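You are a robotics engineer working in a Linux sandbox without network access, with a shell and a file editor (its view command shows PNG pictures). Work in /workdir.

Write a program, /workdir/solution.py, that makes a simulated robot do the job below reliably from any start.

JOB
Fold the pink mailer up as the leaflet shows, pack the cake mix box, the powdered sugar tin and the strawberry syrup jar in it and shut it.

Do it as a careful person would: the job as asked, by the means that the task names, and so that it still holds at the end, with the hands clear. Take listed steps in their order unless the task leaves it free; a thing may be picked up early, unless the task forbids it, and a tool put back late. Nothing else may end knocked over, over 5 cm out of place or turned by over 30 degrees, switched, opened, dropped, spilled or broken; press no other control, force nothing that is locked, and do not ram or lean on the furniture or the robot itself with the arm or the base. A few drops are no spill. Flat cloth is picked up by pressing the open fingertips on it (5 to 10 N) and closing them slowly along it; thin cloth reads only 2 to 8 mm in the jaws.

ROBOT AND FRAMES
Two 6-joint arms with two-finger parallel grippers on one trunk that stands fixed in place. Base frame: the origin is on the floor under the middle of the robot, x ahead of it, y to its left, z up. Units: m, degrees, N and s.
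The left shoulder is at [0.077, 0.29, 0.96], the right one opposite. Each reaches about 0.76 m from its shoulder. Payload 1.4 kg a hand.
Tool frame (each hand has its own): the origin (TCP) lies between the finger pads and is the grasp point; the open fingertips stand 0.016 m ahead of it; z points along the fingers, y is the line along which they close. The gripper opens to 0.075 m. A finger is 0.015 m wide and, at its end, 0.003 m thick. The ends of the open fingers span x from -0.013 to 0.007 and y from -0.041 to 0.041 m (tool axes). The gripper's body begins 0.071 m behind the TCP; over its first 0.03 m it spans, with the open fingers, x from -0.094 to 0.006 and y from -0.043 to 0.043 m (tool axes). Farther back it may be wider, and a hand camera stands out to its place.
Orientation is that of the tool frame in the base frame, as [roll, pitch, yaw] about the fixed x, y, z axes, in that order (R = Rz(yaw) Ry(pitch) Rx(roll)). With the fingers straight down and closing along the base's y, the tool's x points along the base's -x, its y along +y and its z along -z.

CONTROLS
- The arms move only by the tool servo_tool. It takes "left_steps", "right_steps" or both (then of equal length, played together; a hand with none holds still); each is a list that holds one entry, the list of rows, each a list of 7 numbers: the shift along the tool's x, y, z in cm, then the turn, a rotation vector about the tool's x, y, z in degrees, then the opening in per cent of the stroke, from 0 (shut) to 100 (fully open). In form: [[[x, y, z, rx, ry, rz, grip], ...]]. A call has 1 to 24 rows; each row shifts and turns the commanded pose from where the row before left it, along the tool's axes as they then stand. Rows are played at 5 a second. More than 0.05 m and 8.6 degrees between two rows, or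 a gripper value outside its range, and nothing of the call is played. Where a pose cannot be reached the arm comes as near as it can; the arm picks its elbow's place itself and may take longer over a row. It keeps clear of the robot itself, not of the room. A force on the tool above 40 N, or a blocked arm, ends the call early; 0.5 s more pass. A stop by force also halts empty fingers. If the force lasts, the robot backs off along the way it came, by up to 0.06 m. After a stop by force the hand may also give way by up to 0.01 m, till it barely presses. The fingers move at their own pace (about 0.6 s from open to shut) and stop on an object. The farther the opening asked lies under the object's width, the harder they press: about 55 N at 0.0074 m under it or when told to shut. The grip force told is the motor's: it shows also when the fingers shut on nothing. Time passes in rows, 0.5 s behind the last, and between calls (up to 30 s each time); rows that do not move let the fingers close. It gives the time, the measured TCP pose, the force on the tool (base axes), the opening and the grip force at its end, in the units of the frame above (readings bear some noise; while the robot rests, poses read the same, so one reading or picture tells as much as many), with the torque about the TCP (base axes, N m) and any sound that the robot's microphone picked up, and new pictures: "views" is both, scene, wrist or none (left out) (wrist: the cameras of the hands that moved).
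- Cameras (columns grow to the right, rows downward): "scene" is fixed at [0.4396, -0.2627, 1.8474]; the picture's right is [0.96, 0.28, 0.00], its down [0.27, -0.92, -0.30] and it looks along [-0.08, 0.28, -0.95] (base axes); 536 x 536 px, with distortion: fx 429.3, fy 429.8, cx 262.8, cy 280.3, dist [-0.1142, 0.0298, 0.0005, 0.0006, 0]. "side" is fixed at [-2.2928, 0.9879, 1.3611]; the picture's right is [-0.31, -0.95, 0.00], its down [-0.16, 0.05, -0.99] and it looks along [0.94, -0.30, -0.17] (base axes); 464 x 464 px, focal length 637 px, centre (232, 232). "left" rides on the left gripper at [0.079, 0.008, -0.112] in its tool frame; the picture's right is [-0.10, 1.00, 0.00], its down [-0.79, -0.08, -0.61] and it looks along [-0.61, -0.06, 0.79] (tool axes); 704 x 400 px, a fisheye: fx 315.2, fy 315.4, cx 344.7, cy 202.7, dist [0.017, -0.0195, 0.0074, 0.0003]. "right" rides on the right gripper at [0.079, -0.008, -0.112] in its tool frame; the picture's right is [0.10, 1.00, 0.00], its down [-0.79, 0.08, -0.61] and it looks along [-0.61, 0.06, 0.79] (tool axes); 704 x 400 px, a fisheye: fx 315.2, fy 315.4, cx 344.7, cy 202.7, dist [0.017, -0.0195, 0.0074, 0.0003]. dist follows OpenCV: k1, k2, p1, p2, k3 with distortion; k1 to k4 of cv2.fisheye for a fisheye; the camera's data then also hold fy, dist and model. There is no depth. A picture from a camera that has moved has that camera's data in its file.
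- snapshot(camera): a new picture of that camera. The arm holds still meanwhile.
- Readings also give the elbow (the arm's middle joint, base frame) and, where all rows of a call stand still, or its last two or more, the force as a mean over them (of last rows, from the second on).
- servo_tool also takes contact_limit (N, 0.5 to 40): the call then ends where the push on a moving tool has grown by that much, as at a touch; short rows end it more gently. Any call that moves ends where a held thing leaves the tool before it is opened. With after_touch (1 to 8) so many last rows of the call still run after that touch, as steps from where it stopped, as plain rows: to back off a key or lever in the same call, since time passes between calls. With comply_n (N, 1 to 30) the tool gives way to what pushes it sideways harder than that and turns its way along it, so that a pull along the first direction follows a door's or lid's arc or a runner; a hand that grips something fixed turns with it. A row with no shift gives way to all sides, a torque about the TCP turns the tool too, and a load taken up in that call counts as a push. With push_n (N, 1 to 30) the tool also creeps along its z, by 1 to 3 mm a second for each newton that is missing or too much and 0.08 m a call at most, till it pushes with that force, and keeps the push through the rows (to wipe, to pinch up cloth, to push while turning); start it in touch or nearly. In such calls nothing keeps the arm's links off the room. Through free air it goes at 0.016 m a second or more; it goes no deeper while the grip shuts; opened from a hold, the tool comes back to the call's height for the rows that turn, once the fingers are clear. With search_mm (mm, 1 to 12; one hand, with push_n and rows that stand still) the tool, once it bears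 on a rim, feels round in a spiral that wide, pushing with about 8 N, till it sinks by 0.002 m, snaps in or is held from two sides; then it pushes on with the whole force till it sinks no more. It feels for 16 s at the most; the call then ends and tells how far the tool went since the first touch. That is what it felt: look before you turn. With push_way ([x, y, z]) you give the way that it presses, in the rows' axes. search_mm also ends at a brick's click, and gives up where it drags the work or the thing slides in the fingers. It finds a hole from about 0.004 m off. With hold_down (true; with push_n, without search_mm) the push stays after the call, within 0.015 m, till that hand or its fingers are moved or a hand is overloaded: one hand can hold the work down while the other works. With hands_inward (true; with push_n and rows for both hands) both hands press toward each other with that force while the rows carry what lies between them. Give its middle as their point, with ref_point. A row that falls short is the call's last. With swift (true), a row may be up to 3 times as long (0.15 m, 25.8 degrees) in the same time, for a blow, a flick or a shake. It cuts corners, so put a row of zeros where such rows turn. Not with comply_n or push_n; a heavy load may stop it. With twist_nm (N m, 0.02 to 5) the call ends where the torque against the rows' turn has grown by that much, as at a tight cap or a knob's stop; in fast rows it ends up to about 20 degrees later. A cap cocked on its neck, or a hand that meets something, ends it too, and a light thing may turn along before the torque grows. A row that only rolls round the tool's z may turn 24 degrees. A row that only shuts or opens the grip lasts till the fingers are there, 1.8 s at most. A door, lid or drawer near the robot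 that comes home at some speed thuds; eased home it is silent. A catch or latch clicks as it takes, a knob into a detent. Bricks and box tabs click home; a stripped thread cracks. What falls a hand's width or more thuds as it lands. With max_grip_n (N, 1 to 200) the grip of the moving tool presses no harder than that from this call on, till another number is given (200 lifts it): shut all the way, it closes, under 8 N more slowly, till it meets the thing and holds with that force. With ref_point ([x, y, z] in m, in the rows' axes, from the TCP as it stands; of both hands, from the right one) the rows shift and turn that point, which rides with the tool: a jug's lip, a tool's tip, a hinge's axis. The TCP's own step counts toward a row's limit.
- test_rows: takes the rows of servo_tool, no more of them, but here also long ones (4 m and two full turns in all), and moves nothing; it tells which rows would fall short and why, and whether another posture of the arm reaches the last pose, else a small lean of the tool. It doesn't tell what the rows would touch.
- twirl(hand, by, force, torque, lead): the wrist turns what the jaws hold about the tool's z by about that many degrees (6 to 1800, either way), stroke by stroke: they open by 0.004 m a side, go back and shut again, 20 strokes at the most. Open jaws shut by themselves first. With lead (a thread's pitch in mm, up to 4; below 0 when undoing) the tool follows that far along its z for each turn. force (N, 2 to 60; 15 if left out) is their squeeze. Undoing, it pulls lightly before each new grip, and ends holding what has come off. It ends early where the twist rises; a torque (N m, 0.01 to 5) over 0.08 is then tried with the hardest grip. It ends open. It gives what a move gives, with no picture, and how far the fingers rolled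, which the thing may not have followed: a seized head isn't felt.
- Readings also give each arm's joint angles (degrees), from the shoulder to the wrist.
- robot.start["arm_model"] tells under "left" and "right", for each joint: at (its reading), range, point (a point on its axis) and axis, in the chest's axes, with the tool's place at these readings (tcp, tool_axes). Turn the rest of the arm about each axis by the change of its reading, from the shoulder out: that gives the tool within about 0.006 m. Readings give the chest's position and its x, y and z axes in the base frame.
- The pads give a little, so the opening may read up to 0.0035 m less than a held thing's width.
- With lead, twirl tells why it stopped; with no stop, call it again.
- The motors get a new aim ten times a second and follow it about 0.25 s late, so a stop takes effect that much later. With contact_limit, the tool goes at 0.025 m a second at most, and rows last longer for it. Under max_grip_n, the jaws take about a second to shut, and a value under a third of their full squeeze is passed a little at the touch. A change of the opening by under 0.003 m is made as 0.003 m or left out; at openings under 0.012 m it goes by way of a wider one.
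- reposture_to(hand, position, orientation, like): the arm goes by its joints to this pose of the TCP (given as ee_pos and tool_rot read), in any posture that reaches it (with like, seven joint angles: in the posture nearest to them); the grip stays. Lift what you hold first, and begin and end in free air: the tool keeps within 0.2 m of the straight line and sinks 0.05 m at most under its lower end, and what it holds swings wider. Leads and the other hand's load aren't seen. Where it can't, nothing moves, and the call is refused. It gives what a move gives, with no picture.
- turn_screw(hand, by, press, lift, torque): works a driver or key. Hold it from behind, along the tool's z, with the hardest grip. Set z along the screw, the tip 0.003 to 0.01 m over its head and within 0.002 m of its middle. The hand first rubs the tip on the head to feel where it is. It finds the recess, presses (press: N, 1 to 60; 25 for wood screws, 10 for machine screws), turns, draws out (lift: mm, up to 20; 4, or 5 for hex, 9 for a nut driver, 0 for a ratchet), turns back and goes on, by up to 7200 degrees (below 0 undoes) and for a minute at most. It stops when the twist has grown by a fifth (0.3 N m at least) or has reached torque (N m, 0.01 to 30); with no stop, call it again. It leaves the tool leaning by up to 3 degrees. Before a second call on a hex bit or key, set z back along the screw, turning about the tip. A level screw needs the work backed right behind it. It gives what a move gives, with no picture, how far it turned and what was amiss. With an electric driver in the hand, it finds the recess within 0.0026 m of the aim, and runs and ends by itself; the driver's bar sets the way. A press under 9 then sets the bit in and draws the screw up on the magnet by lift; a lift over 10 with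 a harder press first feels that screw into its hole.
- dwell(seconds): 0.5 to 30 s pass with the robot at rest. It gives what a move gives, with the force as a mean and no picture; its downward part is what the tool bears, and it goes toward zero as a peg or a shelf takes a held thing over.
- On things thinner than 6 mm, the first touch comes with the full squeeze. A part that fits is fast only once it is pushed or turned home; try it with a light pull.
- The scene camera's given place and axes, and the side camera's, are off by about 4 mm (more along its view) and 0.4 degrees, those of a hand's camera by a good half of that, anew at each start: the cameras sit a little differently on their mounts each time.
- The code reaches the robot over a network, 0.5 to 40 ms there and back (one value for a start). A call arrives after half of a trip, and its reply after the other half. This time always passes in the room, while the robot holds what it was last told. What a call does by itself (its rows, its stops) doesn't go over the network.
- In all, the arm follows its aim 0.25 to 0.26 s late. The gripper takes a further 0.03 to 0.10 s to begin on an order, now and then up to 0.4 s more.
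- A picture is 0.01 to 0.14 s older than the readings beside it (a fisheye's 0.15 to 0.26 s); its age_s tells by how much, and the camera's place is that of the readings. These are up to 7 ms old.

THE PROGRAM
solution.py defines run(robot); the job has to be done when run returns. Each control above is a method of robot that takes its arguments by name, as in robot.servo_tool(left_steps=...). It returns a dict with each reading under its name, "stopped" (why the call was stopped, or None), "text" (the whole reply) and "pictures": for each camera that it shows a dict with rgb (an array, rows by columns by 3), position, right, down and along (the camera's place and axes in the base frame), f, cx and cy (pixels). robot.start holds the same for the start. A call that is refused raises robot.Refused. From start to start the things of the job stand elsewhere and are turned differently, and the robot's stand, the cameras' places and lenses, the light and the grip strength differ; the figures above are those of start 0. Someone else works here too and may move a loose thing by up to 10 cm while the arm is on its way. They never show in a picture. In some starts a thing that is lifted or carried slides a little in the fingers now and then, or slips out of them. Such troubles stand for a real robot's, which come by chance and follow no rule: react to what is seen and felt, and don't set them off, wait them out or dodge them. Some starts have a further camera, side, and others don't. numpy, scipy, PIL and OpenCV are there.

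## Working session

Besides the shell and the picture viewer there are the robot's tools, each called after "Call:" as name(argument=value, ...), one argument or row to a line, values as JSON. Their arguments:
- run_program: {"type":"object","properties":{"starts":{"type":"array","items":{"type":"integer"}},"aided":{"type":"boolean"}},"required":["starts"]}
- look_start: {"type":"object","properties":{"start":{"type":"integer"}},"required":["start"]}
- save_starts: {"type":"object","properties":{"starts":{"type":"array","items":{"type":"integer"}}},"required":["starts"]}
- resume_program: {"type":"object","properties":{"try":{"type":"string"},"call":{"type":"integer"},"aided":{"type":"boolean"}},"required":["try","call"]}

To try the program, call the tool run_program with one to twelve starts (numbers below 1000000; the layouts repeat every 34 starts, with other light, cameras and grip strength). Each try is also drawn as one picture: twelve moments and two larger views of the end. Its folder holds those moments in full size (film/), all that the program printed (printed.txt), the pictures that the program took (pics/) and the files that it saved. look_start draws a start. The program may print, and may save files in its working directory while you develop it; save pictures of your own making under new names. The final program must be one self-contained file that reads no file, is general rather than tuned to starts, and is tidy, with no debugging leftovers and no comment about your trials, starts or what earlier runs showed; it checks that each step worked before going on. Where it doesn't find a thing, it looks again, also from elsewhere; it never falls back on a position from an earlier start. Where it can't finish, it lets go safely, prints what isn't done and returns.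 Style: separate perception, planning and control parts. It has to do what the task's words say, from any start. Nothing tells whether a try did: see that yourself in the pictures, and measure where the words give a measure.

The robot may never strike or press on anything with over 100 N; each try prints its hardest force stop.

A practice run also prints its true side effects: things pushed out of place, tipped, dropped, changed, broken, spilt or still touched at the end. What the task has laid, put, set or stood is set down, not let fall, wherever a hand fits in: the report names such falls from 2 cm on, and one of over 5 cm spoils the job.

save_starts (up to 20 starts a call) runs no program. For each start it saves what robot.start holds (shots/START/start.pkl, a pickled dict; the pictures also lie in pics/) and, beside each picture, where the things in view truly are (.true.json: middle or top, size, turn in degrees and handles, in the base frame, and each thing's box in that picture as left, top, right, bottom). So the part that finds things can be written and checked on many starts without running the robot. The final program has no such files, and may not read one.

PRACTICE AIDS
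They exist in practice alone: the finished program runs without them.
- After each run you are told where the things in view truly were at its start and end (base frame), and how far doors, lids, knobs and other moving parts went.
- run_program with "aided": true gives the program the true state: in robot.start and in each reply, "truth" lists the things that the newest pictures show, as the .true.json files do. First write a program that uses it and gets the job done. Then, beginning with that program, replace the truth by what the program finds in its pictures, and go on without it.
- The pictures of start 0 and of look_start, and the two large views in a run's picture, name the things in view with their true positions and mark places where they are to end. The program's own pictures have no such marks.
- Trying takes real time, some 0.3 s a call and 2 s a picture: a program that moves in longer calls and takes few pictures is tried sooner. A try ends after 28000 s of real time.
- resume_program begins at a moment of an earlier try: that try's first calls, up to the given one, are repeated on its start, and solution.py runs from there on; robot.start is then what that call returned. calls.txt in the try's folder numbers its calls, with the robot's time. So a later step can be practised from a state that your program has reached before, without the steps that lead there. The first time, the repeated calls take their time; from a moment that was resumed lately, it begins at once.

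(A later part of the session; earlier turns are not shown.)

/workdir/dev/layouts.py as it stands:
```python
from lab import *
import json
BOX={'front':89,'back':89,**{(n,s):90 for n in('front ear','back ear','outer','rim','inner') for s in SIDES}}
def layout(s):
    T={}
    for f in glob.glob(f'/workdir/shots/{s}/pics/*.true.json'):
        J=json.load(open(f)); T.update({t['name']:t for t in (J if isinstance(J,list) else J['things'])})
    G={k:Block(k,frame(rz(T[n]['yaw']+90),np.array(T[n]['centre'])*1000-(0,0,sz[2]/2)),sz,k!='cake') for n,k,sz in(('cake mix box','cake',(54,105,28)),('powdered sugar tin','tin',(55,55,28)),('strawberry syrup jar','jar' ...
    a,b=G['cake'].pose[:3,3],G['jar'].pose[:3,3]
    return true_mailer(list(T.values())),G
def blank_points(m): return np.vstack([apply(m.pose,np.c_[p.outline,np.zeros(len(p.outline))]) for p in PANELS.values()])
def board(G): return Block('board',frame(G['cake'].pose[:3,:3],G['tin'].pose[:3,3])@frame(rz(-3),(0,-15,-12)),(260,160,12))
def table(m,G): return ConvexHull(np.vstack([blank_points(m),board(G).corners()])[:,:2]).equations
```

```bash
cd /workdir; cat src/g_stands.py; cat src/b_robot.py | sed -n 1,127p; cat dev/lab.py; cat tools/exp tools/build.py tools/sum
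```

```text
# ---------------------------------------------------------------------------------------------
# Planning: where the mailer has to stand
# ---------------------------------------------------------------------------------------------

# For each stage: the value at which its plans have ample room, and the places (x, y, heading) round which the
# arms have the reach for it. Near CENTRE they have it for all stages. Each place has its mirror image.
CENTRE = (380, 95, -88)
FLAT = list(product((325, 345, 365, 385, 405, 425), range(0, 241, 30), range(-100, -45, 10)))
STAGES = {
    'inner': (0.5, FLAT),
    'front': (0.4, [(x, y, a) for x, y, a in FLAT if x >= np.interp(a, [-80, -70, -60], [380, 360, 325])]),
    'back ear': (0.4, list(product((325, 345, 365, 380), range(0, 181, 30), range(-100, -55, 10)))),
    'front ear': (0.4, FLAT),
    'crank': (0.2, [(x + 2.3 * (a + 90), y, a) for x, y, a in product((335, 350, 365), range(45, 251, 25), range(-90, -55, 5))]),
    'box': (0.4, list(product((380, 400, 420), range(5, 131, 30), (-90,))))}


def with_mirrored(places):
    places = np.array(places, float)
    return np.vstack([places, places * (1, -1, -1) - (0, 0, 180)])


def stage_plans(planner, stage):
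    """The plans for what is left to do of a stage."""
    mailer = planner.mailer

    def given(angles):
        return planner.supposing(mailer=mailer.bent(angles), keeper=None)

    if stage == 'crank':
        ahead = crank_advance(planner)
        yield crank_plan(planner, ahead)
        yield roll_plan(planner.supposing(mailer=Mailer(mailer.pose @ shift(y=ahead - 25), {**mailer.angles, 'back': 86})), -crank_side(mailer))
    elif stage == 'box':
        angles = {(name, side): 90 for name in ('outer', 'rim', 'inner') for side in SIDES}
        for side in SIDES:
            if mailer.angle(('outer', side)) < 70:
                yield roll_plan(given({}), side)
        for name in [('wing', side) for side in SIDES if mailer.angle(('wing', side)) < 80]:
            yield wing_plan(given(angles), name[1])
            angles[name] = 90
        yield lid_plan(given({**angles, 'lid': 0, 'flap': 0}))
    else:
        for name in [n for n in NAMES if kind(n) == stage and mailer.angle(n) < LEAST[stage]]:
            if stage == 'front ear':
                yield front_ear_plan(planner, name[1])
                continue
            if mailer.angle(name) < LIFTED:
                yield pinch_lift_plan(planner, name)
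            if stage != 'inner':
                yield scoop_plan(given({name: max(mailer.angle(name), 15)}), name)


def stage_value(planner, stage, beat):
    """How well a stage can be done where the mailer stands; `beat` if no better than that."""
    value = STAGES[stage][0]
    for plan in stage_plans(planner.supposing(floor=beat), stage):
        value = min(value, plan.value)
        if value <= beat:
            break
    return value


def margins(planner, places, blocks=None):
    """How far the mailer would keep off the other things at each of the places."""
    frames = np.array(list(Mailer(np.eye(4), planner.mailer.angles).frames().values()))
    rim, poses = rim_points(frames)[::2], poses_of(places, TABLE)
    blocks = [b for b in planner.blocks if b.packed is None] if blocks is None else blocks
    return np.min([np.full(len(poses), 99)] + [outside(carried(inverse(b.pose) @ poses, rim), b.edges).min(1) for b in blocks], axis=0)


def crank_advance(planner):
    """How far the mailer is to slide away from the trunk while its back wall is raised, to give the next hand room."""
    mailer = planner.mailer
    x, _, a = with_mirrored([place_of(mailer.pose)])[int(crank_side(mailer) > 0)]
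    raised = planner.supposing(mailer=mailer.bent({'back': 90}))
    steps = np.linspace(np.clip(np.interp(wrap(a + 90), [0, 15, 30], [406, 412, 445]) - x, 15, 60), 10, 6)
    return steps[np.argmax(np.minimum(margins(raised, [place_of(mailer.pose @ shift(y=far - 8)) for far in steps]), 3))]


def riders(planner):
    """The board and the goods that stand on it."""
    board = planner.block('board')
    return [b for b in planner.blocks if b.name != 'leaflet' and outside(apply(inverse(board.pose), b.pose[:3, 3]), board.edges) < 0]


def choose_stand(planner, stage, shunned=()):
    """The pose for a stage, or None if the mailer may stay where it is. The board may be in its way, at a cost.
    At the `shunned` places the arms have met their limits."""
    here, (ample, places) = place_of(planner.mailer.pose), STAGES[stage]
    places, weights, board = with_mirrored([CENTRE] + places), np.array([1, 1, 3]), riders(planner)
    pressed = np.array(list(product((-1, 1), (-1, 1), [0]))) * ((200, 30, 0) if stage == 'inner' else (110, 70, 0))
    drawback = np.maximum(outside(carried(poses_of(np.vstack([places, here]), TABLE), pressed), planner.table).max(1), 0) / 100
    for place in shunned:
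        drawback += 0.3 * np.exp(-(((np.vstack([places, here]) - place) * weights / 35) ** 2).sum(1))
    fixed = margins(planner, places, [b for b in planner.blocks if b not in board and b.packed is None])
    costs = (np.interp(fixed, [-100, 5, 30], [3, 0.15, 0]) + np.interp(margins(planner, places, board), [-100, -50, 4, 10, 35], [2, 0.6, 0.35, 0.15, 0]) +
             cdist(places * weights, with_mirrored([CENTRE]) * weights).min(1) / 1200 +
             np.linalg.norm((places - here) * weights, axis=1) / 2000 + drawback[:-1] + 0.1)
    chosen, value = None, stage_value(planner, stage, planner.floor) - drawback[-1] - (stage == 'crank') * 0.05
    value = -np.inf if value <= planner.floor else value
    for k in np.argsort(costs)[:25]:
        if ample - costs[k] > value:
            pose = poses_of([places[k]], TABLE)[0]
            supposed = planner.supposing(mailer=replace(planner.mailer, pose=pose))
            found = stage_value(supposed, stage, max(value + costs[k], planner.floor))
            if found > max(value + costs[k], planner.floor):
                chosen, value = pose, found - costs[k]
    return chosen


def board_shifts(planner):
    """Vectors by which the board can be shifted without leaving the table or meeting other things, the shortest first."""
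    board, moving = planner.block('board'), riders(planner)
    rim = apply(board.pose, board.ring(0)[0])
    for far, toward in product((30, 45, 60, 80, 105), range(0, 360, 20)):
        by = far * np.array([cos(toward), sin(toward), 0])
        room = [outside(apply(inverse(b.pose), rim + by), b.edges).min() for b in planner.blocks if b not in moving]
        room.append(margins(planner, [place_of(planner.mailer.pose)], [board.at(shift(*by) @ board.pose)])[0])
        if min(room) > 10 and outside(board.pose[:3, 3] + by, planner.table) < -25:
            yield by


def clearing_shift(planner, target):
    """How to shift the board out of the way of the mailer's target pose; None if it need not be, or cannot."""
    board, place = planner.block('board'), [place_of(target)]
    if margins(planner, place, [board])[0] < 7:
        return next((by for by in board_shifts(planner) if margins(planner, place, [board.at(shift(*by) @ board.pose)])[0] > 20 and
                     shove_plan(planner.supposing(floor=0.2), by).options), None)
    return None


def nearing_shift(planner, good, value):
    """How to shift the board so that taking a good on it is worth more than `value`; None if there is no such way."""
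    def distance(by):
        return min(np.linalg.norm(good.pose[:3, 3] + by - MOUNT[hand]) for hand in HANDS)

    chosen = None
    shifts = sorted(board_shifts(planner), key=distance) if good in riders(planner) else []
    for far in (45, 60, 80, 105):
        for by in [by for by in shifts if abs(np.linalg.norm(by) - far) < 1][:2]:
            found = take_value(planner, {b.name: shift(*by) for b in riders(planner)}, good) - far / 1000
            if found > value and shove_plan(planner.supposing(floor=0), by).options:
                chosen, value = by, found
    return chosen


def packing_move(planner, good):
    """What to do next to get a good into the box: 'carry' or 'turn' it by a plan, or 'shift' the board by a vector."""
    direct = pack_plan(planner, good)
    if direct.value > 0.3:
        return 'carry', direct
    fetch = fetch_plan(planner, good)
    if fetch.value > 0.45:
        return 'carry', fetch
    turn_plan = Plan(0) if good.round else nudge_plan(planner, good)
    if turn_plan.options:
        return 'turn', turn_plan
    plan = max(direct, fetch, key=lambda p: p.value)
    by = nearing_shift(planner, good, max(plan.value, 0) + 0.1)
    return ('carry', plan) if by is None else ('shift', by)


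def next_stop(planner, target):
    """Where to slide the mailer next on its way to the target pose, keeping off the other things."""
    start, end = place_of(planner.mailer.pose), place_of(target)
    detours = np.random.default_rng(0).normal(0, 1, (120, 3)) * np.outer(np.linspace(0, 1, 120), (70, 70, 18))
    wanted = min(*margins(planner, [start, end]), 12)

    def cost(detour):
        via = (start + end) / 2 + detour
        tight = wanted - margins(planner, np.vstack([np.linspace(start, via, 6), np.linspace(via, end, 6)])).min()
        return max(tight - 2, 0) + 0.05 * np.linalg.norm(detour * (1, 1, 3))

    detour = min(detours, key=cost)
    leg = (start + end) / 2 + detour - start if detour.any() else end - start
    return poses_of([start + leg / np.ceil(max(np.linalg.norm(leg[:2]) / 170, abs(leg[2]) / 36, 1e-3))], TABLE)[0]
# ---------------------------------------------------------------------------------------------
# Model of the robot
# ---------------------------------------------------------------------------------------------

HANDS = ('left', 'right')
OTHER = {'left': 'right', 'right': 'left'}
MOUNT = {'left': np.array([60., 300, 960]), 'right': np.array([60., -300, 960])}
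UPPER_ARM, FOREARM, WRIST = 264, np.array([245., 0, 60]), 74
FLANGE_TO_TOOL = np.array([[0, 0, 1.], [0, 1, 0], [-1, 0, 0]])
WRIST_TO_TCP = np.array([44, 0, 166.3])
LOW = np.radians([-148, -88, -88, -88, -88, -118])
HIGH = np.radians([148, 118, 85, 88, 88, 118])
DOWN = np.diag([-1., 1, -1])
CAMERA = np.array([79., 0, -112])       # in the tool frame
OPEN = 75
TABLE = 740
PLATE = np.array(list(product((20, 60, 100, 140), range(-360, 361, 40), [860], [24])))      # balls on the trunk's plate


def links(hand, q):
    """Frames of the shoulder, the elbow, the forearm's end, the two wrist links and the tool."""
    a = np.degrees(q)
    R = rz(a[0])
    shoulder = MOUNT[hand] + 20 * R[:, 0]
    upper = R @ ry(a[1])
    elbow = shoulder + UPPER_ARM * upper[:, 2]
    fore = upper @ ry(a[2])
    end = elbow + fore @ FOREARM
    pitched = fore @ ry(a[3])
    centre = end + WRIST * pitched[:, 0]
    yawed = pitched @ rz(a[4])
    tool = yawed @ rx(a[5]) @ FLANGE_TO_TOOL
    return [frame(R, shoulder), frame(upper, elbow), frame(fore, end), frame(pitched, end),
            frame(yawed, centre), frame(tool, centre + tool @ WRIST_TO_TCP)]


def forward(hand, q):
    return links(hand, q)[-1]


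def joints_for(hand, T):
    """Joint angles for a tool pose, and the room (degrees) that they leave to the limits."""
    R = T[:3, :3]
    centre = T[:3, 3] - R @ WRIST_TO_TCP - MOUNT[hand]
    swing = np.arctan2(centre[1], centre[0])
    W = rz(-np.degrees(swing)) @ R @ FLANGE_TO_TOOL.T
    pitch = np.arctan2(-W[2, 0], W[0, 0])
    x, z = np.hypot(centre[0], centre[1]) - 20 - WRIST * np.cos(pitch), centre[2] + WRIST * np.sin(pitch)
    fore, span = np.linalg.norm(FOREARM), np.hypot(x, z)
    bend = np.arccos(np.clip((span ** 2 - UPPER_ARM ** 2 - fore ** 2) / (2 * UPPER_ARM * fore), -1, 1))
    shoulder = np.arctan2(x, z) - np.arctan2(fore * np.sin(bend), UPPER_ARM + fore * np.cos(bend))
    elbow = bend - np.arctan2(FOREARM[0], FOREARM[2])
    q = np.array([swing, shoulder, elbow, pitch - shoulder - elbow,
                  np.arcsin(np.clip(W[1, 0], -1, 1)), np.arctan2(-W[1, 2], W[1, 1])])
    return q, min(room_of(q), 7 + (UPPER_ARM + fore - span - 8) * 0.9)


def room_of(q):
    """Degrees to the nearest joint limit, a stretched elbow included."""
    return np.degrees(min((q - LOW).min(), (HIGH - q).min(), q[2] + np.arctan2(FOREARM[0], FOREARM[2]) - 0.2))


def joint_axes(hand, chain):
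    """The direction of each joint's axis, and a point on it."""
    axes = np.array([chain[0][:3, 2], chain[0][:3, 1], chain[0][:3, 1], chain[0][:3, 1], chain[3][:3, 2], chain[4][:3, 0]])
    return axes, np.array([MOUNT[hand]] + [chain[i][:3, 3] for i in (0, 1, 2, 4, 4)])


def jacobian(hand, q):
    """Shift (mm) and turn (rad) of the tool for each radian of each joint."""
    chain = links(hand, q)
    axes, points = joint_axes(hand, chain)
    return np.vstack([np.cross(axes, chain[5][:3, 3] - points).T, axes.T])


def weight_torques(hand, q):
    """The torque (N mm) of the arm's own weight on each joint."""
    chain = links(hand, q)
    axes, points = joint_axes(hand, chain)
    centres = np.array([chain[1][:3, 3], chain[2][:3, 3], chain[4][:3, 3], apply(chain[5], (-40, 0, -100))])
    borne = 9.8 * np.array([1.25, .97, .4, .7]) * (np.arange(4) >= np.array([0, 0, 1, 2, 3, 3])[:, None])
    levers = borne @ centres - borne.sum(1)[:, None] * points
    return levers[:, 0] * axes[:, 1] - levers[:, 1] * axes[:, 0]


def tip(y=0.0):
    """A point between the fingertips, in the tool frame."""
    return np.array([-3, y, 16.])


# Balls that cover an arm: link, centre, radius, and the finger that it rides on. The first ones,
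# up to HAND_BALLS, lie within the finer outline of hand_points.
BALLS = np.array(
    [[5, x, s * y, z, r, s] for s in (1, -1)
     for x, y, z, r in [(-4, 4, 4, 8), (-12, 12, -24, 10), (-11, 24, -62, 14), (-93, 22, -61, 13)]] +
    [[5, -59, 45, -95, 14, 0], [5, -59, -45, -95, 14, 0], [5, 92, 0, -122, 16, 0], [5, 36, 0, -115, 13, 0],
     [5, -42, 0, -135, 30, 0], [4, 0, 0, 0, 38, 0], [3, 10, 0, 0, 54, 0], [3, 71, 0, 66, 41, 0],
     [2, -50, 0, -8, 40, 0], [2, -100, 0, -10, 33, 0], [2, -160, 0, -10, 34, 0], [2, -245, 0, -60, 45, 0]], float)
HAND_BALLS = 8
RADII = BALLS[:, 4]


def balls(chain, width):
    F = np.array(chain)[BALLS[:, 0].astype(int)]
    local = BALLS[:, 1:4] + np.outer(BALLS[:, 5], (0, width / 2, 0))
    return np.einsum('kij,kj->ki', F[:, :3, :3], local) + F[:, :3, 3]


def _finger_points():
    points = []
    for z in (16, 8, 0, -9, -18, -28, -38, -48, -58):
        back = np.interp(-z, [-16, 38, 50], [-9, -57, -90])
        flare = np.interp(-z, [-16, 0, 20, 42, 58], [3, 7, 14, 28, 33])
        points += [(x, y, z) for x in np.linspace(back, 3, int((3 - back) / 12) + 1) for y in (0, flare)]
    return np.array(points)


FINGER = _finger_points()
PALM = np.array([(x, y, z) for x in np.linspace(-94, 5, 9) for y in np.linspace(-1, 1, 9) for z in (-62, -88)])


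def hand_points(width):
    """Points on the two fingers and, after them, on the gripper's body, in the tool frame."""
    finger = FINGER + (0, width / 2, 0)
    palm = PALM * (1, 55, 1)
    palm[::2, 1] *= max(1, (width / 2 + 33) / 55)
    return np.vstack([finger, finger * (1, -1, 1), palm])
import sys,os,pickle,glob,time,traceback
sys.path[:0]=['/workdir/dev','/workdir/tools']
for f in sorted(glob.glob('/workdir/src/*.py')): exec(compile(open(f).read(),f,'exec'))
from PIL import Image
np.set_printoptions(precision=1,suppress=True,linewidth=190)
TN={'front wall':'front','back wall':'back','lid':'lid','front flap':'flap','flap':'flap','lid flap':'flap','tuck flap':'flap'}
for s_,n_ in((1,'right'),(-1,'left')):
    for a_,b_ in(('front ear',)*2,('back ear',)*2,('outer wall','outer'),('wall top','rim'),('inner wall','inner'),('lid wing','wing'),('wing','wing')): TN[n_+' '+a_]=(b_,s_)
def vec(v): return '('+','.join('%.0f'%x for x in v).replace('-0','0')+')'
def short(n): return n[:2] if isinstance(n,str) else 'lr'[n[1]>0]+'.'+''.join(w[:2] for w in n[0].split())
def true_mailer(things,old=None):
    T={t['name'].replace('pink mailer ',''):t for t in things}; ang=dict(old.angles) if old else {}
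    for k,t in T.items():
        if 'now' in t: ang[TN[k]]=t['now']
    A=[];B=[]
    for k,v in{'front wall':(0,-66.5),'back wall':(0,66.5),'right outer wall':(108.2,0),'left outer wall':(-108.2,0),'pink mailer':(0,0)}.items():
        if k in T: A.append(v); B.append(np.array(T[k].get('pivot',T[k]['centre'])[:2])*1000)
    if len(A)<2: return Mailer(old.pose,ang) if old else None
    A=np.array(A);B=np.array(B);a=A-A.mean(0);b=B-B.mean(0)
    th=np.degrees(np.arctan2((a[:,0]*b[:,1]-a[:,1]*b[:,0]).sum(),(a*b).sum()))
    return Mailer(frame(rz(th),[*(B.mean(0)-rz(th)[:2,:2]@A.mean(0)),740]),ang)
def describe(m): return 'M(%.0f,%.0f,%.1f) '%(*m.pose[:2,3],heading(m.pose))+' '.join('%s=%.0f'%(short(k),v) for k,v in m.angles.items() if abs(v)>1.5)
class Tap:
    """wraps robot: keeps truth, numbers calls, saves pictures with state"""
    def __init__(s,robot): s.r=robot; s.start=robot.start; s.Refused=robot.Refused; s.m=None; s.n=s.m_n=0; s.things={}; s.rig=None; s.note(robot.start)
    def note(s,r):
        if 't' in r: s.last=r
        if r.get('truth'):
            s.m=true_mailer(r['truth'],s.m); s.things.update({t['name']:t for t in r['truth']})
    def __getattr__(s,k):
        def f(**a):
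            r=getattr(s.r,k)(**a); s.n+=1; s.m_n=s.n if k=='servo_tool' else s.m_n; s.note(r) if k!='test_rows' else 0
            if k=='test_rows' and 'row ' in r['text'][6:] and 'short' in r['text']: print('!?',s.last['t'],*[l[:1]+' '+l[l.find('(row'):][:85] for l in r['text'].split('\n') if 'short' in l])
            if k!='test_rows':
                if r['stopped'] or 'short' in r['text']: print('!!',r['t'],(r['stopped'] or '').split(';')[0][11:],*[l[-75:] for l in r['text'].split('\n') if 'short' in l])
                for l in r['text'].split('\n'):
                    if any(k in l.lower() for k in('sound','hear','click','thud','microph')): print('    %.1f'%r['t'],l)
            return r
        return f
class LabEyes(Eyes):
    def view(s,hand,picture=None):
        picture=picture or s.rig.picture(hand); v=Eyes.view(s,hand,picture); s.count=getattr(s,'count',0)+1; v.tag='%03d%s'%(s.count,hand[0]); t=s.rig.robot
        pickle.dump((picture,s.rig.arms,hand,s.greys[hand],s.tracker.state,s.tracker.cov,t.m,t.things,s.planner.blocks),open('v_%s.pkl'%v.tag,'wb')); return v
    def tell(s,tag,views,ok,before):
        m,t=s.planner.mailer,s.rig.robot.m; o=[]; c=place_of(m.pose)-before
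        sup=[(v.tag,*s.tracker.support([v])) for v in views]; o+=['%s:%d/%d'%x for x in sup if not ok or x[1]<.8*x[2] or x[2]<40]
        if np.abs(c*(1,1,2)).max()>7: o.append('c'+vec(c))
        if t:
            d=place_of(m.pose)-place_of(t.pose)
            if np.abs((d-getattr(s,'d',99))*(1,1,2)).max()>4: s.d=d; o.append('d'+vec(d))
            e={n:m.angle(n)-t.angle(n) for n in NAMES[1:]}
            for k in SIDES: e['inner',k]+=e.pop(('rim',k))
            o+=['%s%+.0f'%(short(n),x) for n,x in e.items() if abs(x)>2.5+2*(kind(n)=='inner')]
        news=s.job.news(None if t else m)
        if o or news or not ok: print('  ',views[0].tag[:3],'' if ok else 'FAILED',*o,'|',news)
    def follow(s,views,loose=()):
        b=place_of(s.planner.mailer.pose); ok=Eyes.follow(s,views,loose); s.tell('look',views,ok,b); return ok
    def discover(s,views):
        b=place_of(s.planner.mailer.pose); ok=Eyes.discover(s,views); s.tell('discover',views,ok,b); return ok
    def find(s,block,views,reach,spin):
        b=place_of(block.pose); q=Eyes.find(s,block,views,reach,spin); t=[t for n,t in s.rig.robot.things.items() if block.name in n.split() and 'centre' in t]
        print('   find',block.name,views[-1].tag,'%.2f'%q,vec(place_of(block.pose)),*['d'+vec(block.pose[:2,3]-1000*np.array(t['centre'][:2])) for t in t[:1]]); return q
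class Lab(Job):
    def __init__(s,robot,run=None,call=0,stop=99,probe=True):
        sys.stdout=open('log.txt','w',buffering=1); s.robot=Tap(robot); s.stop,s.probe,s.seen,s.first,s.clock=stop,probe,[],0,time.process_time()
        Job.__init__(s,Rig(s.robot)); s.eyes=LabEyes(s.rig,s.planner); s.eyes.job=s; s.rig.trace=lambda h,x: s.note('  x'+vec(x),s.mailer.pose,h,truth=s.probe>1)
        if run:
            t=robot.start['t']; f=min(glob.glob('/workdir/runs/%s*/st_*.pkl'%run),key=lambda f:abs(float(f.split('st_')[-1][:-4])-t))
            arms,s.robot.m,s.robot.n,s.robot.things,s.eyes.tracker,s.eyes.greys,s.eyes.count,pl,s.first,more=pickle.load(open(f,'rb')); print('resume',t,f[-13:],'step',s.first)
            s.robot.n=s.robot.m_n=call or s.robot.n; s.eyes.tracker.locked=getattr(s.eyes.tracker,'locked',set()); s.arms.update(arms); vars(s.planner).update(pl); vars(s).update(more); s.eyes.publish()
    def save(s):
        pickle.dump((s.arms,s.robot.m,s.robot.m_n,s.robot.things,s.eyes.tracker,s.eyes.greys,getattr(s.eyes,'count',0),{k:v for k,v in vars(s.planner).items() if k!='arms'},s.k,
                     {k:v for k,v in vars(s).items() if k in('home',)}),open('st_%.1f.pkl'%s.robot.last['t'],'wb'))
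    def begin(s,k,step,args):
        s.k=k; s.save(); print('== %d %s%s t=%.0f call %d cpu %.0f'%(k,step.__name__,args,s.robot.last['t'],s.robot.m_n,time.process_time()-s.clock))
        if k>=s.stop: raise SystemExit
    def attempt(s,move,*a):
        s.save(); print(' -%d'%s.robot.m_n,end=''); return Job.attempt(s,move,*a)
    def play(s):
        try: s.work(s.first)
        except SystemExit: pass
        except Exception: print(traceback.format_exc()[-900:])
        print('END t=%.0f'%s.robot.last['t'],describe(s.robot.m) if s.robot.m else '')
    def news(s,m=None):
        m=m or s.robot.m; o=[]; seen=s.seen=s.seen or {'p':0}
        if np.abs((place_of(m.pose)-seen['p'])*(1,1,2)).max()>3.5: seen['p']=place_of(m.pose); o.append('M'+vec(seen['p']))
        for n in NAMES[1:]:
            if abs(m.angle(n)-seen.get(n,0))>1.6: seen[n]=m.angle(n); o.append('%s=%.0f'%(short(n),seen[n]))
        return ' '.join(o)
    def note(s,tag,*a,truth=0):
        if not a or isinstance(a[0],Way): return print(' ',tag,' || '.join(show(s.planner,w) for w in a))
        if truth and s.probe and s.robot.m: s.robot.snapshot(camera='scene')
        if s.probe>2: print('pic',s.robot.n+1); s.robot.snapshot(camera=a[1])
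        F,o=a[0],''
        for h in a[1:]:
            r=s.arms[h]; o+=' %s e%s F%s w%.0f'%(h[0].upper(),vec(-r.miss()@F[:3,:3]),vec(r.force@F[:3,:3]),r.width)
        print('    ',tag,o,'|',s.news() if s.robot.m else '',*(['%.1f/%.1f/%.1f'%(s.robot.m.angle(('outer',k)),s.robot.m.angle(('rim',k)),sum(s.robot.m.angle((n,k)) for n in('outer','rim','inner'))) for k in [SIDES[HANDS.index(a[1])]*-1]] if truth>1 and s.robot.m else []))
def load_view(f):
    pic,arms,hand,greys,state,cov,m,things,blocks=pickle.load(open(f,'rb')); tr=Tracker(); tr.state,tr.cov=state,cov
    v=View(pic,arms[hand],arms[OTHER[hand]],np.median(greys,axis=0) if len(greys)>4 else None); v.pic=pic; v.things=things; v.blocks=blocks; return v,tr,m
def guarded(f):
    def run(robot):
        try: f(robot)
        except Exception: print(traceback.format_exc()[-700:])
    return run
def fake(x,y,yaw,angles={}):
    arms={}
    for h in HANDS:
        T=PARKED[h].pose; arms[h]=Arm(h,{h+'_tool_rot':Rotation.from_matrix(T[:3,:3]).as_euler('xyz',degrees=True),h+'_ee_pos':T[:3,3]/1000,h+'_force':[0,0,0],h+'_gripper_width':0})
    p=Planner(arms); p.mailer=Mailer(frame(rz(yaw),(x,y,740)),dict(angles)); return p
def show(p,w):
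    T=inverse(p.mailer.pose)@w.pose; z=-T[:3,2]; t=np.degrees(np.arccos(z[2])); return '%s cam%.0f lean%s'%(vec(apply(T,w.at)),heading(T),vec(z[:2]/max(np.hypot(*z[:2]),1e-9)*t))
def why(p,hand,ways):
    """worst joint room, plate gap and nearest panel"""
    o=[]
    for i,w in enumerate(ways):
        st=Stance(p.arms[hand],w); q=np.degrees(p.arms[hand].joints(w.pose)[0]); m=p.mailer.bent(w.angles)
        c=st.clearance(m,p.blocks,w.touch,1); who=''
        if c<12:
            hp=hand_points(w.width); pts=np.vstack([apply(w.pose,hp),st.true[HAND_BALLS:]]); rad=np.r_[np.zeros(len(hp)),RADII[HAND_BALLS:]]; b=(1e9,'')
            for k,(n,F) in enumerate(m.frames().items()):
                l=apply(inverse(F),pts); g=np.hypot((l[:,:2]@EDGES[k][:,:2].T+EDGES[k][:,2]).max(1).clip(0),l[:,2]-1.5)-rad
                if n in w.touch or (w.touch and F[2,2]>.99 and abs(F[2,3]-740)<10): g[:2*len(FINGER)]=1e9
                j=g.argmin(); b=min(b,(g[j],short(n)+':'+(str(hp[j].astype(int).tolist()).replace(' ','') if j<len(hp) else 'B%d'%(j-len(hp)+HAND_BALLS))))
            who='%.0f'%c+(b[1] if b[0]-3<c+.5 else 'table')
        j=np.minimum(q-np.degrees(LOW),np.degrees(HIGH)-q).argmin()
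        e=('j%d=%.0f/r%.0f'%(j,q[j],st.room) if st.room<7 else 'plate%.1f'%st.ease() if st.ease()<1 else '')
        if e or who: o.append('%d[%s %s]'%(i,e,who))
    return ' '.join(o)
def why2(p,hand,ways,other):
    b=Stance(p.arms[OTHER[hand]],other); o=[]
    for i,w in enumerate(ways):
        a=Stance(p.arms[hand],w); g=np.minimum(cdist(a.read,b.read),cdist(a.true,b.true))-RADII[:,None]-RADII
        if g.min()<12: o.append('%d[%.0f %d-%d]'%(i,g.min(),*np.unravel_index(g.argmin(),g.shape)))
    return ' '.join(o)
#!/bin/bash
# exp "ARGS of Lab" : writes a dev solution.py
cat > /workdir/solution.py <<F
import os; os.environ['OMP_NUM_THREADS']=os.environ['OPENBLAS_NUM_THREADS']='1'
import sys; sys.path.insert(0,'/workdir/dev')
from lab import *
def run(robot): Lab(robot,$1).play()
F
import glob,sys
src='\n\n'.join(open(f).read() for f in sorted(glob.glob('/workdir/src/*.py')))
open('/workdir/dev/sol.py','w').write(src)
if len(sys.argv)>1: open('/workdir/solution.py','w').write(src)
#!/bin/bash
# sum RUN : short summary of each start of a run
for d in /workdir/runs/$1_*; do echo "### $(basename $d)"; grep -E "^==|^!!|broke|Stopped|END|FAILED|Error|stay where" $d/log.txt | grep -v "left the tool" | sed -E 's/^== ([0-9]+) .* t=([0-9]+) call.*/\1@\2/; s/; the commanded pose.*//; s/\(the readings are from after the stop\)//; s/the force on the tool passed its limit at/F/' | grep -v "broke off: stopped" | awk '/^[0-9]+@/{printf "%s ",$0;next}{print substr($0,1,130)}'; done
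```

```bash
cd /workdir; cat tools/ed.py; grep -h -A4 "pinch_lift" runs/083_*/log.txt | grep -E "shut|top " | awk '{printf "%s ", $0; if (NR%2==0) print ""}' | sed -E 's/ +/ /g' | cut -c1-150 | head -70
```

```text
def edit(p,*pairs):
    p='/workdir/'+p; s=open(p).read()
    for a,b in pairs:
        assert s.count(a)>=1,(p,a); s=s.replace(a,b)
    open(p,'w').write(s)
def sub(p,a,b,new):
    p='/workdir/'+p; s=open(p).read(); i=s.index(a); j=s.index(b,i) if b else len(s); open(p,'w').write(s[:i]+new+s[j:])
 shut L e(-3,4,-8) F(0,-4,18) w68 | top 50 L e(-2,15,-5) F(-1,7,23) w66 | M(254,194,-22) r.in=48 
 shut L e(1,-2,-4) F(1,-2,22) w72 | top 50 L e(2,0,-1) F(0,-3,14) w69 | r.in=48 
 shut L e(0,3,-6) F(-1,-7,19) w67 | top 50 L e(0,14,-6) F(0,2,14) w66 | M(309,157,-113) l.ri=4 l.in=44 
 shut L e(0,-3,-5) F(-1,-3,23) w61 | top 16 L e(1,23,-5) F(-1,-2,20) w43 | M(373,196,-52) 
 shut L e(5,-4,-6) F(0,-4,24) w58 | top 0 L e(5,-4,-6) F(0,-4,24) w58 | 
 shut L e(6,-3,-5) F(0,-4,25) w58 | top 0 L e(6,-3,-5) F(0,-4,25) w58 | 
 shut L e(6,-3,-6) F(-1,-4,24) w60 | top 16 L e(7,10,-7) F(0,-1,17) w35 | 
 shut L e(-5,1,-5) F(1,-6,24) w66 | top 50 L e(-3,6,-1) F(0,-3,15) w66 | fr=47 
 shut L e(-2,0,-6) F(1,-1,19) w58 | top 50 L e(-1,4,-3) F(0,0,12) w58 | r.baea=50 
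 shut L e(0,0,-5) F(0,-1,18) w58 | M(322,191,-89) top 50 L e(0,10,-1) F(2,0,11) w58 | M(321,186,-89) l.baea=49 
 shut R e(9,1,-8) F(-1,-4,19) w68 | top 50 R e(10,9,-4) F(0,-1,13) w67 | M(339,-164,-119) r.ri=2 r.in=46 
 shut R e(3,1,-11) F(2,-2,18) w66 | top 50 R e(-6,19,-7) F(2,6,23) w64 | M(343,-171,-121) l.in=46 
 shut R e(-1,-1,-6) F(0,-2,20) w62 | top 50 R e(-4,30,-18) F(1,0,10) w19 | M(351,-167,-121) 
 shut R e(1,-2,-6) F(0,-2,23) w59 | shut R e(1,2,-7) F(0,-6,25) w64 | 
 top 50 R e(-3,27,-17) F(2,0,11) w27 | M(354,-168,-122) shut R e(0,1,-7) F(1,-6,24) w64 | fr=1 
 top 50 R e(0,14,-1) F(1,0,18) w64 | M(347,-121,-129) fr=45 shut R e(-6,-2,-6) F(0,-6,21) w54 | 
 top 50 R e(-4,2,3) F(-1,0,16) w54 | r.baea=49 shut R e(2,8,-12) F(0,-3,19) w65 | 
 top 50 R e(8,26,-20) F(-1,1,8) w40 | M(349,-145,-132) l.baea=11 shut L e(-3,4,-9) F(-3,-4,20) w69 | 
 top 50 L e(-4,18,-8) F(-4,7,23) w67 | M(303,109,-67) r.in=46 shut L e(-7,2,-5) F(1,-6,21) w71 | 
 top 50 L e(-5,1,-4) F(1,-3,13) w68 | l.ri=2 l.in=48 shut L e(-1,-4,-4) F(-1,-3,25) w61 | 
 top 50 L e(0,5,7) F(-1,-2,20) w61 | fr=48 shut L e(-3,3,-7) F(1,-4,17) w60 | 
 top 50 L e(-3,14,-6) F(-4,5,16) w57 | M(352,65,-54) r.baea=47 shut L e(2,-3,-2) F(2,-3,18) w55 | 
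 top 50 L e(3,4,5) F(2,-2,13) w53 | l.baea=49 shut R e(-5,2,-5) F(-1,-4,21) w66 | 
 top 50 R e(-4,4,-2) F(-2,-3,14) w66 | r.in=48 shut L e(-1,-2,-1) F(0,-3,22) w68 | 
 top 50 L e(0,4,3) F(0,0,17) w68 | M(386,138,-73) l.in=48 shut L e(1,-2,0) F(0,-5,27) w62 | M(395,119,-72) 
 top 50 L e(4,37,-11) F(-2,5,16) w10 | M(412,126,-71) shut L e(-5,0,0) F(0,-4,30) w64 | 
 top 50 L e(-4,5,6) F(-1,-1,20) w64 | fr=48 shut L e(-2,3,-4) F(-2,-1,17) w58 | 
 top 50 L e(-3,4,-4) F(-2,3,14) w55 | M(364,126,-75) r.baea=50 shut L e(-1,-1,-2) F(0,-2,19) w59 | 
 top 50 L e(0,5,2) F(2,-1,13) w56 | l.baea=49 shut R e(-1,4,-5) F(0,-5,20) w67 | 
 top 50 R e(-2,5,-5) F(-1,-3,11) w67 | r.ri=3 r.in=46 shut L e(5,0,-4) F(0,-6,24) w66 | 
 top 50 L e(4,3,0) F(1,-1,14) w66 | l.in=48 shut L e(-6,-4,-5) F(-1,-2,28) w65 | M(365,33,-71) 
 top 50 L e(-4,3,4) F(-1,-1,21) w64 | fr=49 shut R e(-6,3,-10) F(0,-4,15) w58 | 
 top 32 R e(-7,5,-8) F(-2,-4,11) w58 | r.baea=31 shut L e(3,3,-4) F(0,-4,17) w58 | 
 top 50 L e(4,6,-2) F(1,-2,11) w58 | M(348,67,-81) l.baea=49 shut L e(-7,2,-8) F(0,-1,18) w70 | 
 top 50 L e(-6,12,-9) F(0,1,15) w67 | M(359,203,-72) r.ri=2 r.in=46 shut L e(-5,3,-6) F(-1,-5,18) w68 | 
 top 50 L e(-5,11,-5) F(0,-1,12) w66 | M(363,206,-72) l.ri=4 l.in=44 shut L e(-4,2,-4) F(0,-3,23) w66 | M(365,207,-69) 
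 top 50 L e(-5,5,-1) F(-2,-2,17) w65 | fr=48 shut L e(-1,3,-7) F(-1,-2,17) w62 | 
 top 50 L e(-2,13,-6) F(0,1,11) w56 | M(326,154,-71) r.baea=48 shut L e(3,1,-5) F(0,-4,18) w59 | 
 top 50 L e(3,3,-3) F(2,-1,10) w57 | l.baea=50 shut R e(0,4,-3) F(1,-5,22) w68 | 
 top 50 R e(0,5,-2) F(-1,-2,14) w67 | r.ri=3 r.in=46 shut L e(-3,2,-3) F(-2,-5,23) w72 | 
 top 50 L e(-3,0,-2) F(1,-4,13) w68 | l.in=48 shut L e(4,7,-4) F(-2,-7,24) w66 | 
 top 50 L e(5,7,-4) F(-1,-2,15) w66 | fr=50 shut R e(-1,6,-4) F(1,-5,19) w59 | 
 top 50 R e(-1,6,-4) F(-3,-2,11) w57 | r.baea=50 shut L e(-1,0,-3) F(1,-4,17) w60 | 
 top 40 L e(-1,2,-2) F(1,-3,12) w58 | l.baea=39 shut R e(-3,1,-6) F(-1,-1,20) w68 | 
 top 50 R e(-3,4,-4) F(-3,-3,13) w67 | r.ri=3 r.in=47 shut L e(2,-1,-4) F(-1,-5,20) w63 | M(352,49,-58) 
 top 50 L e(4,3,3) F(0,-1,16) w61 | l.in=50 shut L e(-6,-1,-3) F(-1,-3,29) w65 | 
 top 50 L e(-2,21,-18) F(0,1,12) w11 | M(357,35,-58) fr=11 shut R e(-5,-4,-6) F(-2,-3,17) w48 | 
 top 16 R e(-5,6,-6) F(0,-2,14) w32 | shut R e(-5,-4,-6) F(-4,-2,17) w48 | 
 top 50 R e(-4,5,9) F(-5,0,15) w48 | M(349,27,-53) r.baea=52 shut L e(2,1,-3) F(-2,-4,21) w56 | 
 top 40 L e(3,4,0) F(0,-2,14) w56 | l.baea=40 shut L e(-1,6,-4) F(-2,-4,21) w68 | 
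 top 50 L e(-1,11,-7) F(-2,3,17) w66 | M(293,191,-71) r.in=47 shut L e(-6,1,-3) F(0,-7,24) w71 | 
 top 50 L e(-4,1,-1) F(0,-2,13) w69 | l.in=48 shut L e(3,-2,-2) F(1,-4,25) w62 | M(318,100,-60) 
 top 50 L e(8,19,-20) F(-2,-1,9) w0 | shut L e(4,-1,-3) F(-4,-3,26) w63 | 
 top 50 L e(5,10,-5) F(1,0,15) w45 | fr=9 shut L e(1,4,-3) F(-1,-2,18) w57 | 
 top 50 L e(1,9,-2) F(-3,5,17) w55 | M(333,92,-58) r.baea=48 shut L e(1,2,-1) F(-2,-5,20) w59 | 
 top 50 L e(1,4,0) F(1,-3,11) w58 | l.baea=49 
```

```bash
cd /workdir; cat tools/packs.py; sed -n 1,125p src/c_mailer.py | grep -n "class Block" -A45
```

```text
"""packs.py STARTS: stands and packing moves for each layout, offline"""
import sys; sys.path.insert(0,'/workdir/dev')
from layouts import *
L=pickle.load(open('/workdir/dev/leaflets.pkl','rb'))
def shove(p,by):
    pl=shove_plan(p,by); print(' SHOVE%s%.1f'%(vec(by[:2]),pl.value),end='')
    for b in riders(p): b.pose=shift(*by)@b.pose
for s in map(int,sys.argv[1:]):
    m,G=layout(s); p=fake(0,0,0); p.mailer=Mailer(m.pose); p.blocks=[LEAFLET.at(L[s]),board(G),*G.values()]; t=time.time(); home=p.block('board').pose
    p.table=ConvexHull(np.vstack([blank_points(m)]+[b.corners() for b in p.blocks])[:,:2]).equations; print(s,vec(place_of(m.pose)),end=' ')
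    for stage,A in [('inner',{('inner',k):18 for k in SIDES}),('front',{'front':87,**{('front ear',k):-25 for k in SIDES}}),('back ear',{('back ear',k):87 for k in SIDES}),('front ear',{('front ear',k):87 for k in SIDES}),('crank',None),('box',BOX)]:
        T=choose_stand(p,stage); n=0; worst=99
        if T is not None:
            by=clearing_shift(p,T)
            if by is not None: shove(p,by)
            while max(np.divide(apart(p.mailer.pose,T),(7,2.2)))>1 and n<7:
                N=next_stop(p,T); worst=min(worst,margins(p,np.linspace(place_of(p.mailer.pose),place_of(N),8)).min()); p.mailer=replace(p.mailer,pose=N); n+=1
            oh=outside(apply(T,np.array(list(product((-1,1),(-1,1),[0])))*(110,70,0)),p.table).max()
            print(' '+stage[:2]+stage[-1]+'%sx%d'%(vec(place_of(T)),n)+' m%.0f'%worst*int(worst<10)+' oh%.0f'%oh*int(oh>5),end='')
        v=stage_value(p,stage,-.6)
        if v<STAGES[stage][0]-.1: print(' %s=%.2f'%(stage[:2]+stage[-1],v),end='')
        k=crank_side(p.mailer); p.mailer=p.mailer.bent(A or {**BOX,('outer',k):0,('rim',k):0,('inner',k):18})
    for g in sorted(G.values(),key=lambda g:min(np.linalg.norm(g.pose[:3,3]-MOUNT[h]) for h in HANDS)):
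        print(' |'+g.name[0],end='')
        for _ in range(5):
            mv,a=packing_move(p,g)
            if mv=='shift': shove(p,a); continue
            if not a.options: print(' NONE',end=''); break
            op=a.options[0]; print(' %s%s%.1f'%(op.make.__name__[0].upper(),op.hand[0],a.value),end='')
            if op.make is pack_ways: break
            if mv=='turn': f,e=np.sign(op.args[0]); g.pose=g.pose@about(rz(f*e*27),(0,-e*25,0))
            else: g.pose=op.args[3]
        g.packed=shift(*PLACES[g.name][0],3); g.pose=p.mailer.pose@g.packed
    by=(home-p.block('board').pose)[:3,3]
    if np.linalg.norm(by)>25: shove(p,by)
    print(' %.0fs'%(time.time()-t),flush=True)
93:class Block:
94-    """An upright box or cylinder; its frame lies in the middle of its foot."""
95-
96-    def __init__(self, name, pose, size, round_=False):
97-        self.name, self.pose, self.size, self.round = name, pose, np.array(size, float), round_
98-        turns = np.arange(0, 360, 30)
99-        self.outline = self.size[:2] / 2 * (np.c_[cos(turns), sin(turns)] if round_ else [(1, 1), (-1, 1), (-1, -1), (1, -1)])
100-        self.edges = edge_lines(self.outline)
101-        self.packed = None      # its pose in the mailer's frame, once it is in there
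102-
103-    def at(self, pose):
104-        return Block(self.name, pose, self.size, self.round)
105-
106-    def corners(self):
107-        return apply(self.pose, [(x, y, z) for z in (0, self.size[2]) for x, y in self.outline])
108-
109-    def ring(self, height):
110-        """Points round the outline at a height, and their outward normals."""
111-        if self.round:
112-            turns = np.arange(0, 360, 12)
113-            normals = np.c_[cos(turns), sin(turns), 0 * turns]
114-            return normals * self.size / 2 + (0, 0, height), normals
115-        points = np.vstack([np.linspace(a, b, int(np.sqrt(np.linalg.norm(b - a))) + 2)[1:-1]
116-                            for a, b in zip(self.outline, np.roll(self.outline, -1, 0))])
117-        normals = np.trunc(points / self.size[:2] * 2.001)
118-        return np.c_[points, np.full(len(points), height)], np.c_[normals, np.zeros(len(points))]
119-
120-
121-BOARD = Block('board', shift(560, -200, TABLE), (260, 160, 12))
122-GOODS = [Block('cake', np.eye(4), (54, 105, 28)), Block('tin', np.eye(4), (55, 55, 28), True), Block('jar', np.eye(4), (45, 45, 43), True)]
123-LEAFLET = Block('leaflet', frame(rz(-70), (750, 350, TABLE)), (424, 170, 265))
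124-SHEET = frame(rx(60), (0, -85, 0))      # the leaflet's face, in its frame
125-LID_FOOT = 33       # the height at which the jar's lid begins
```

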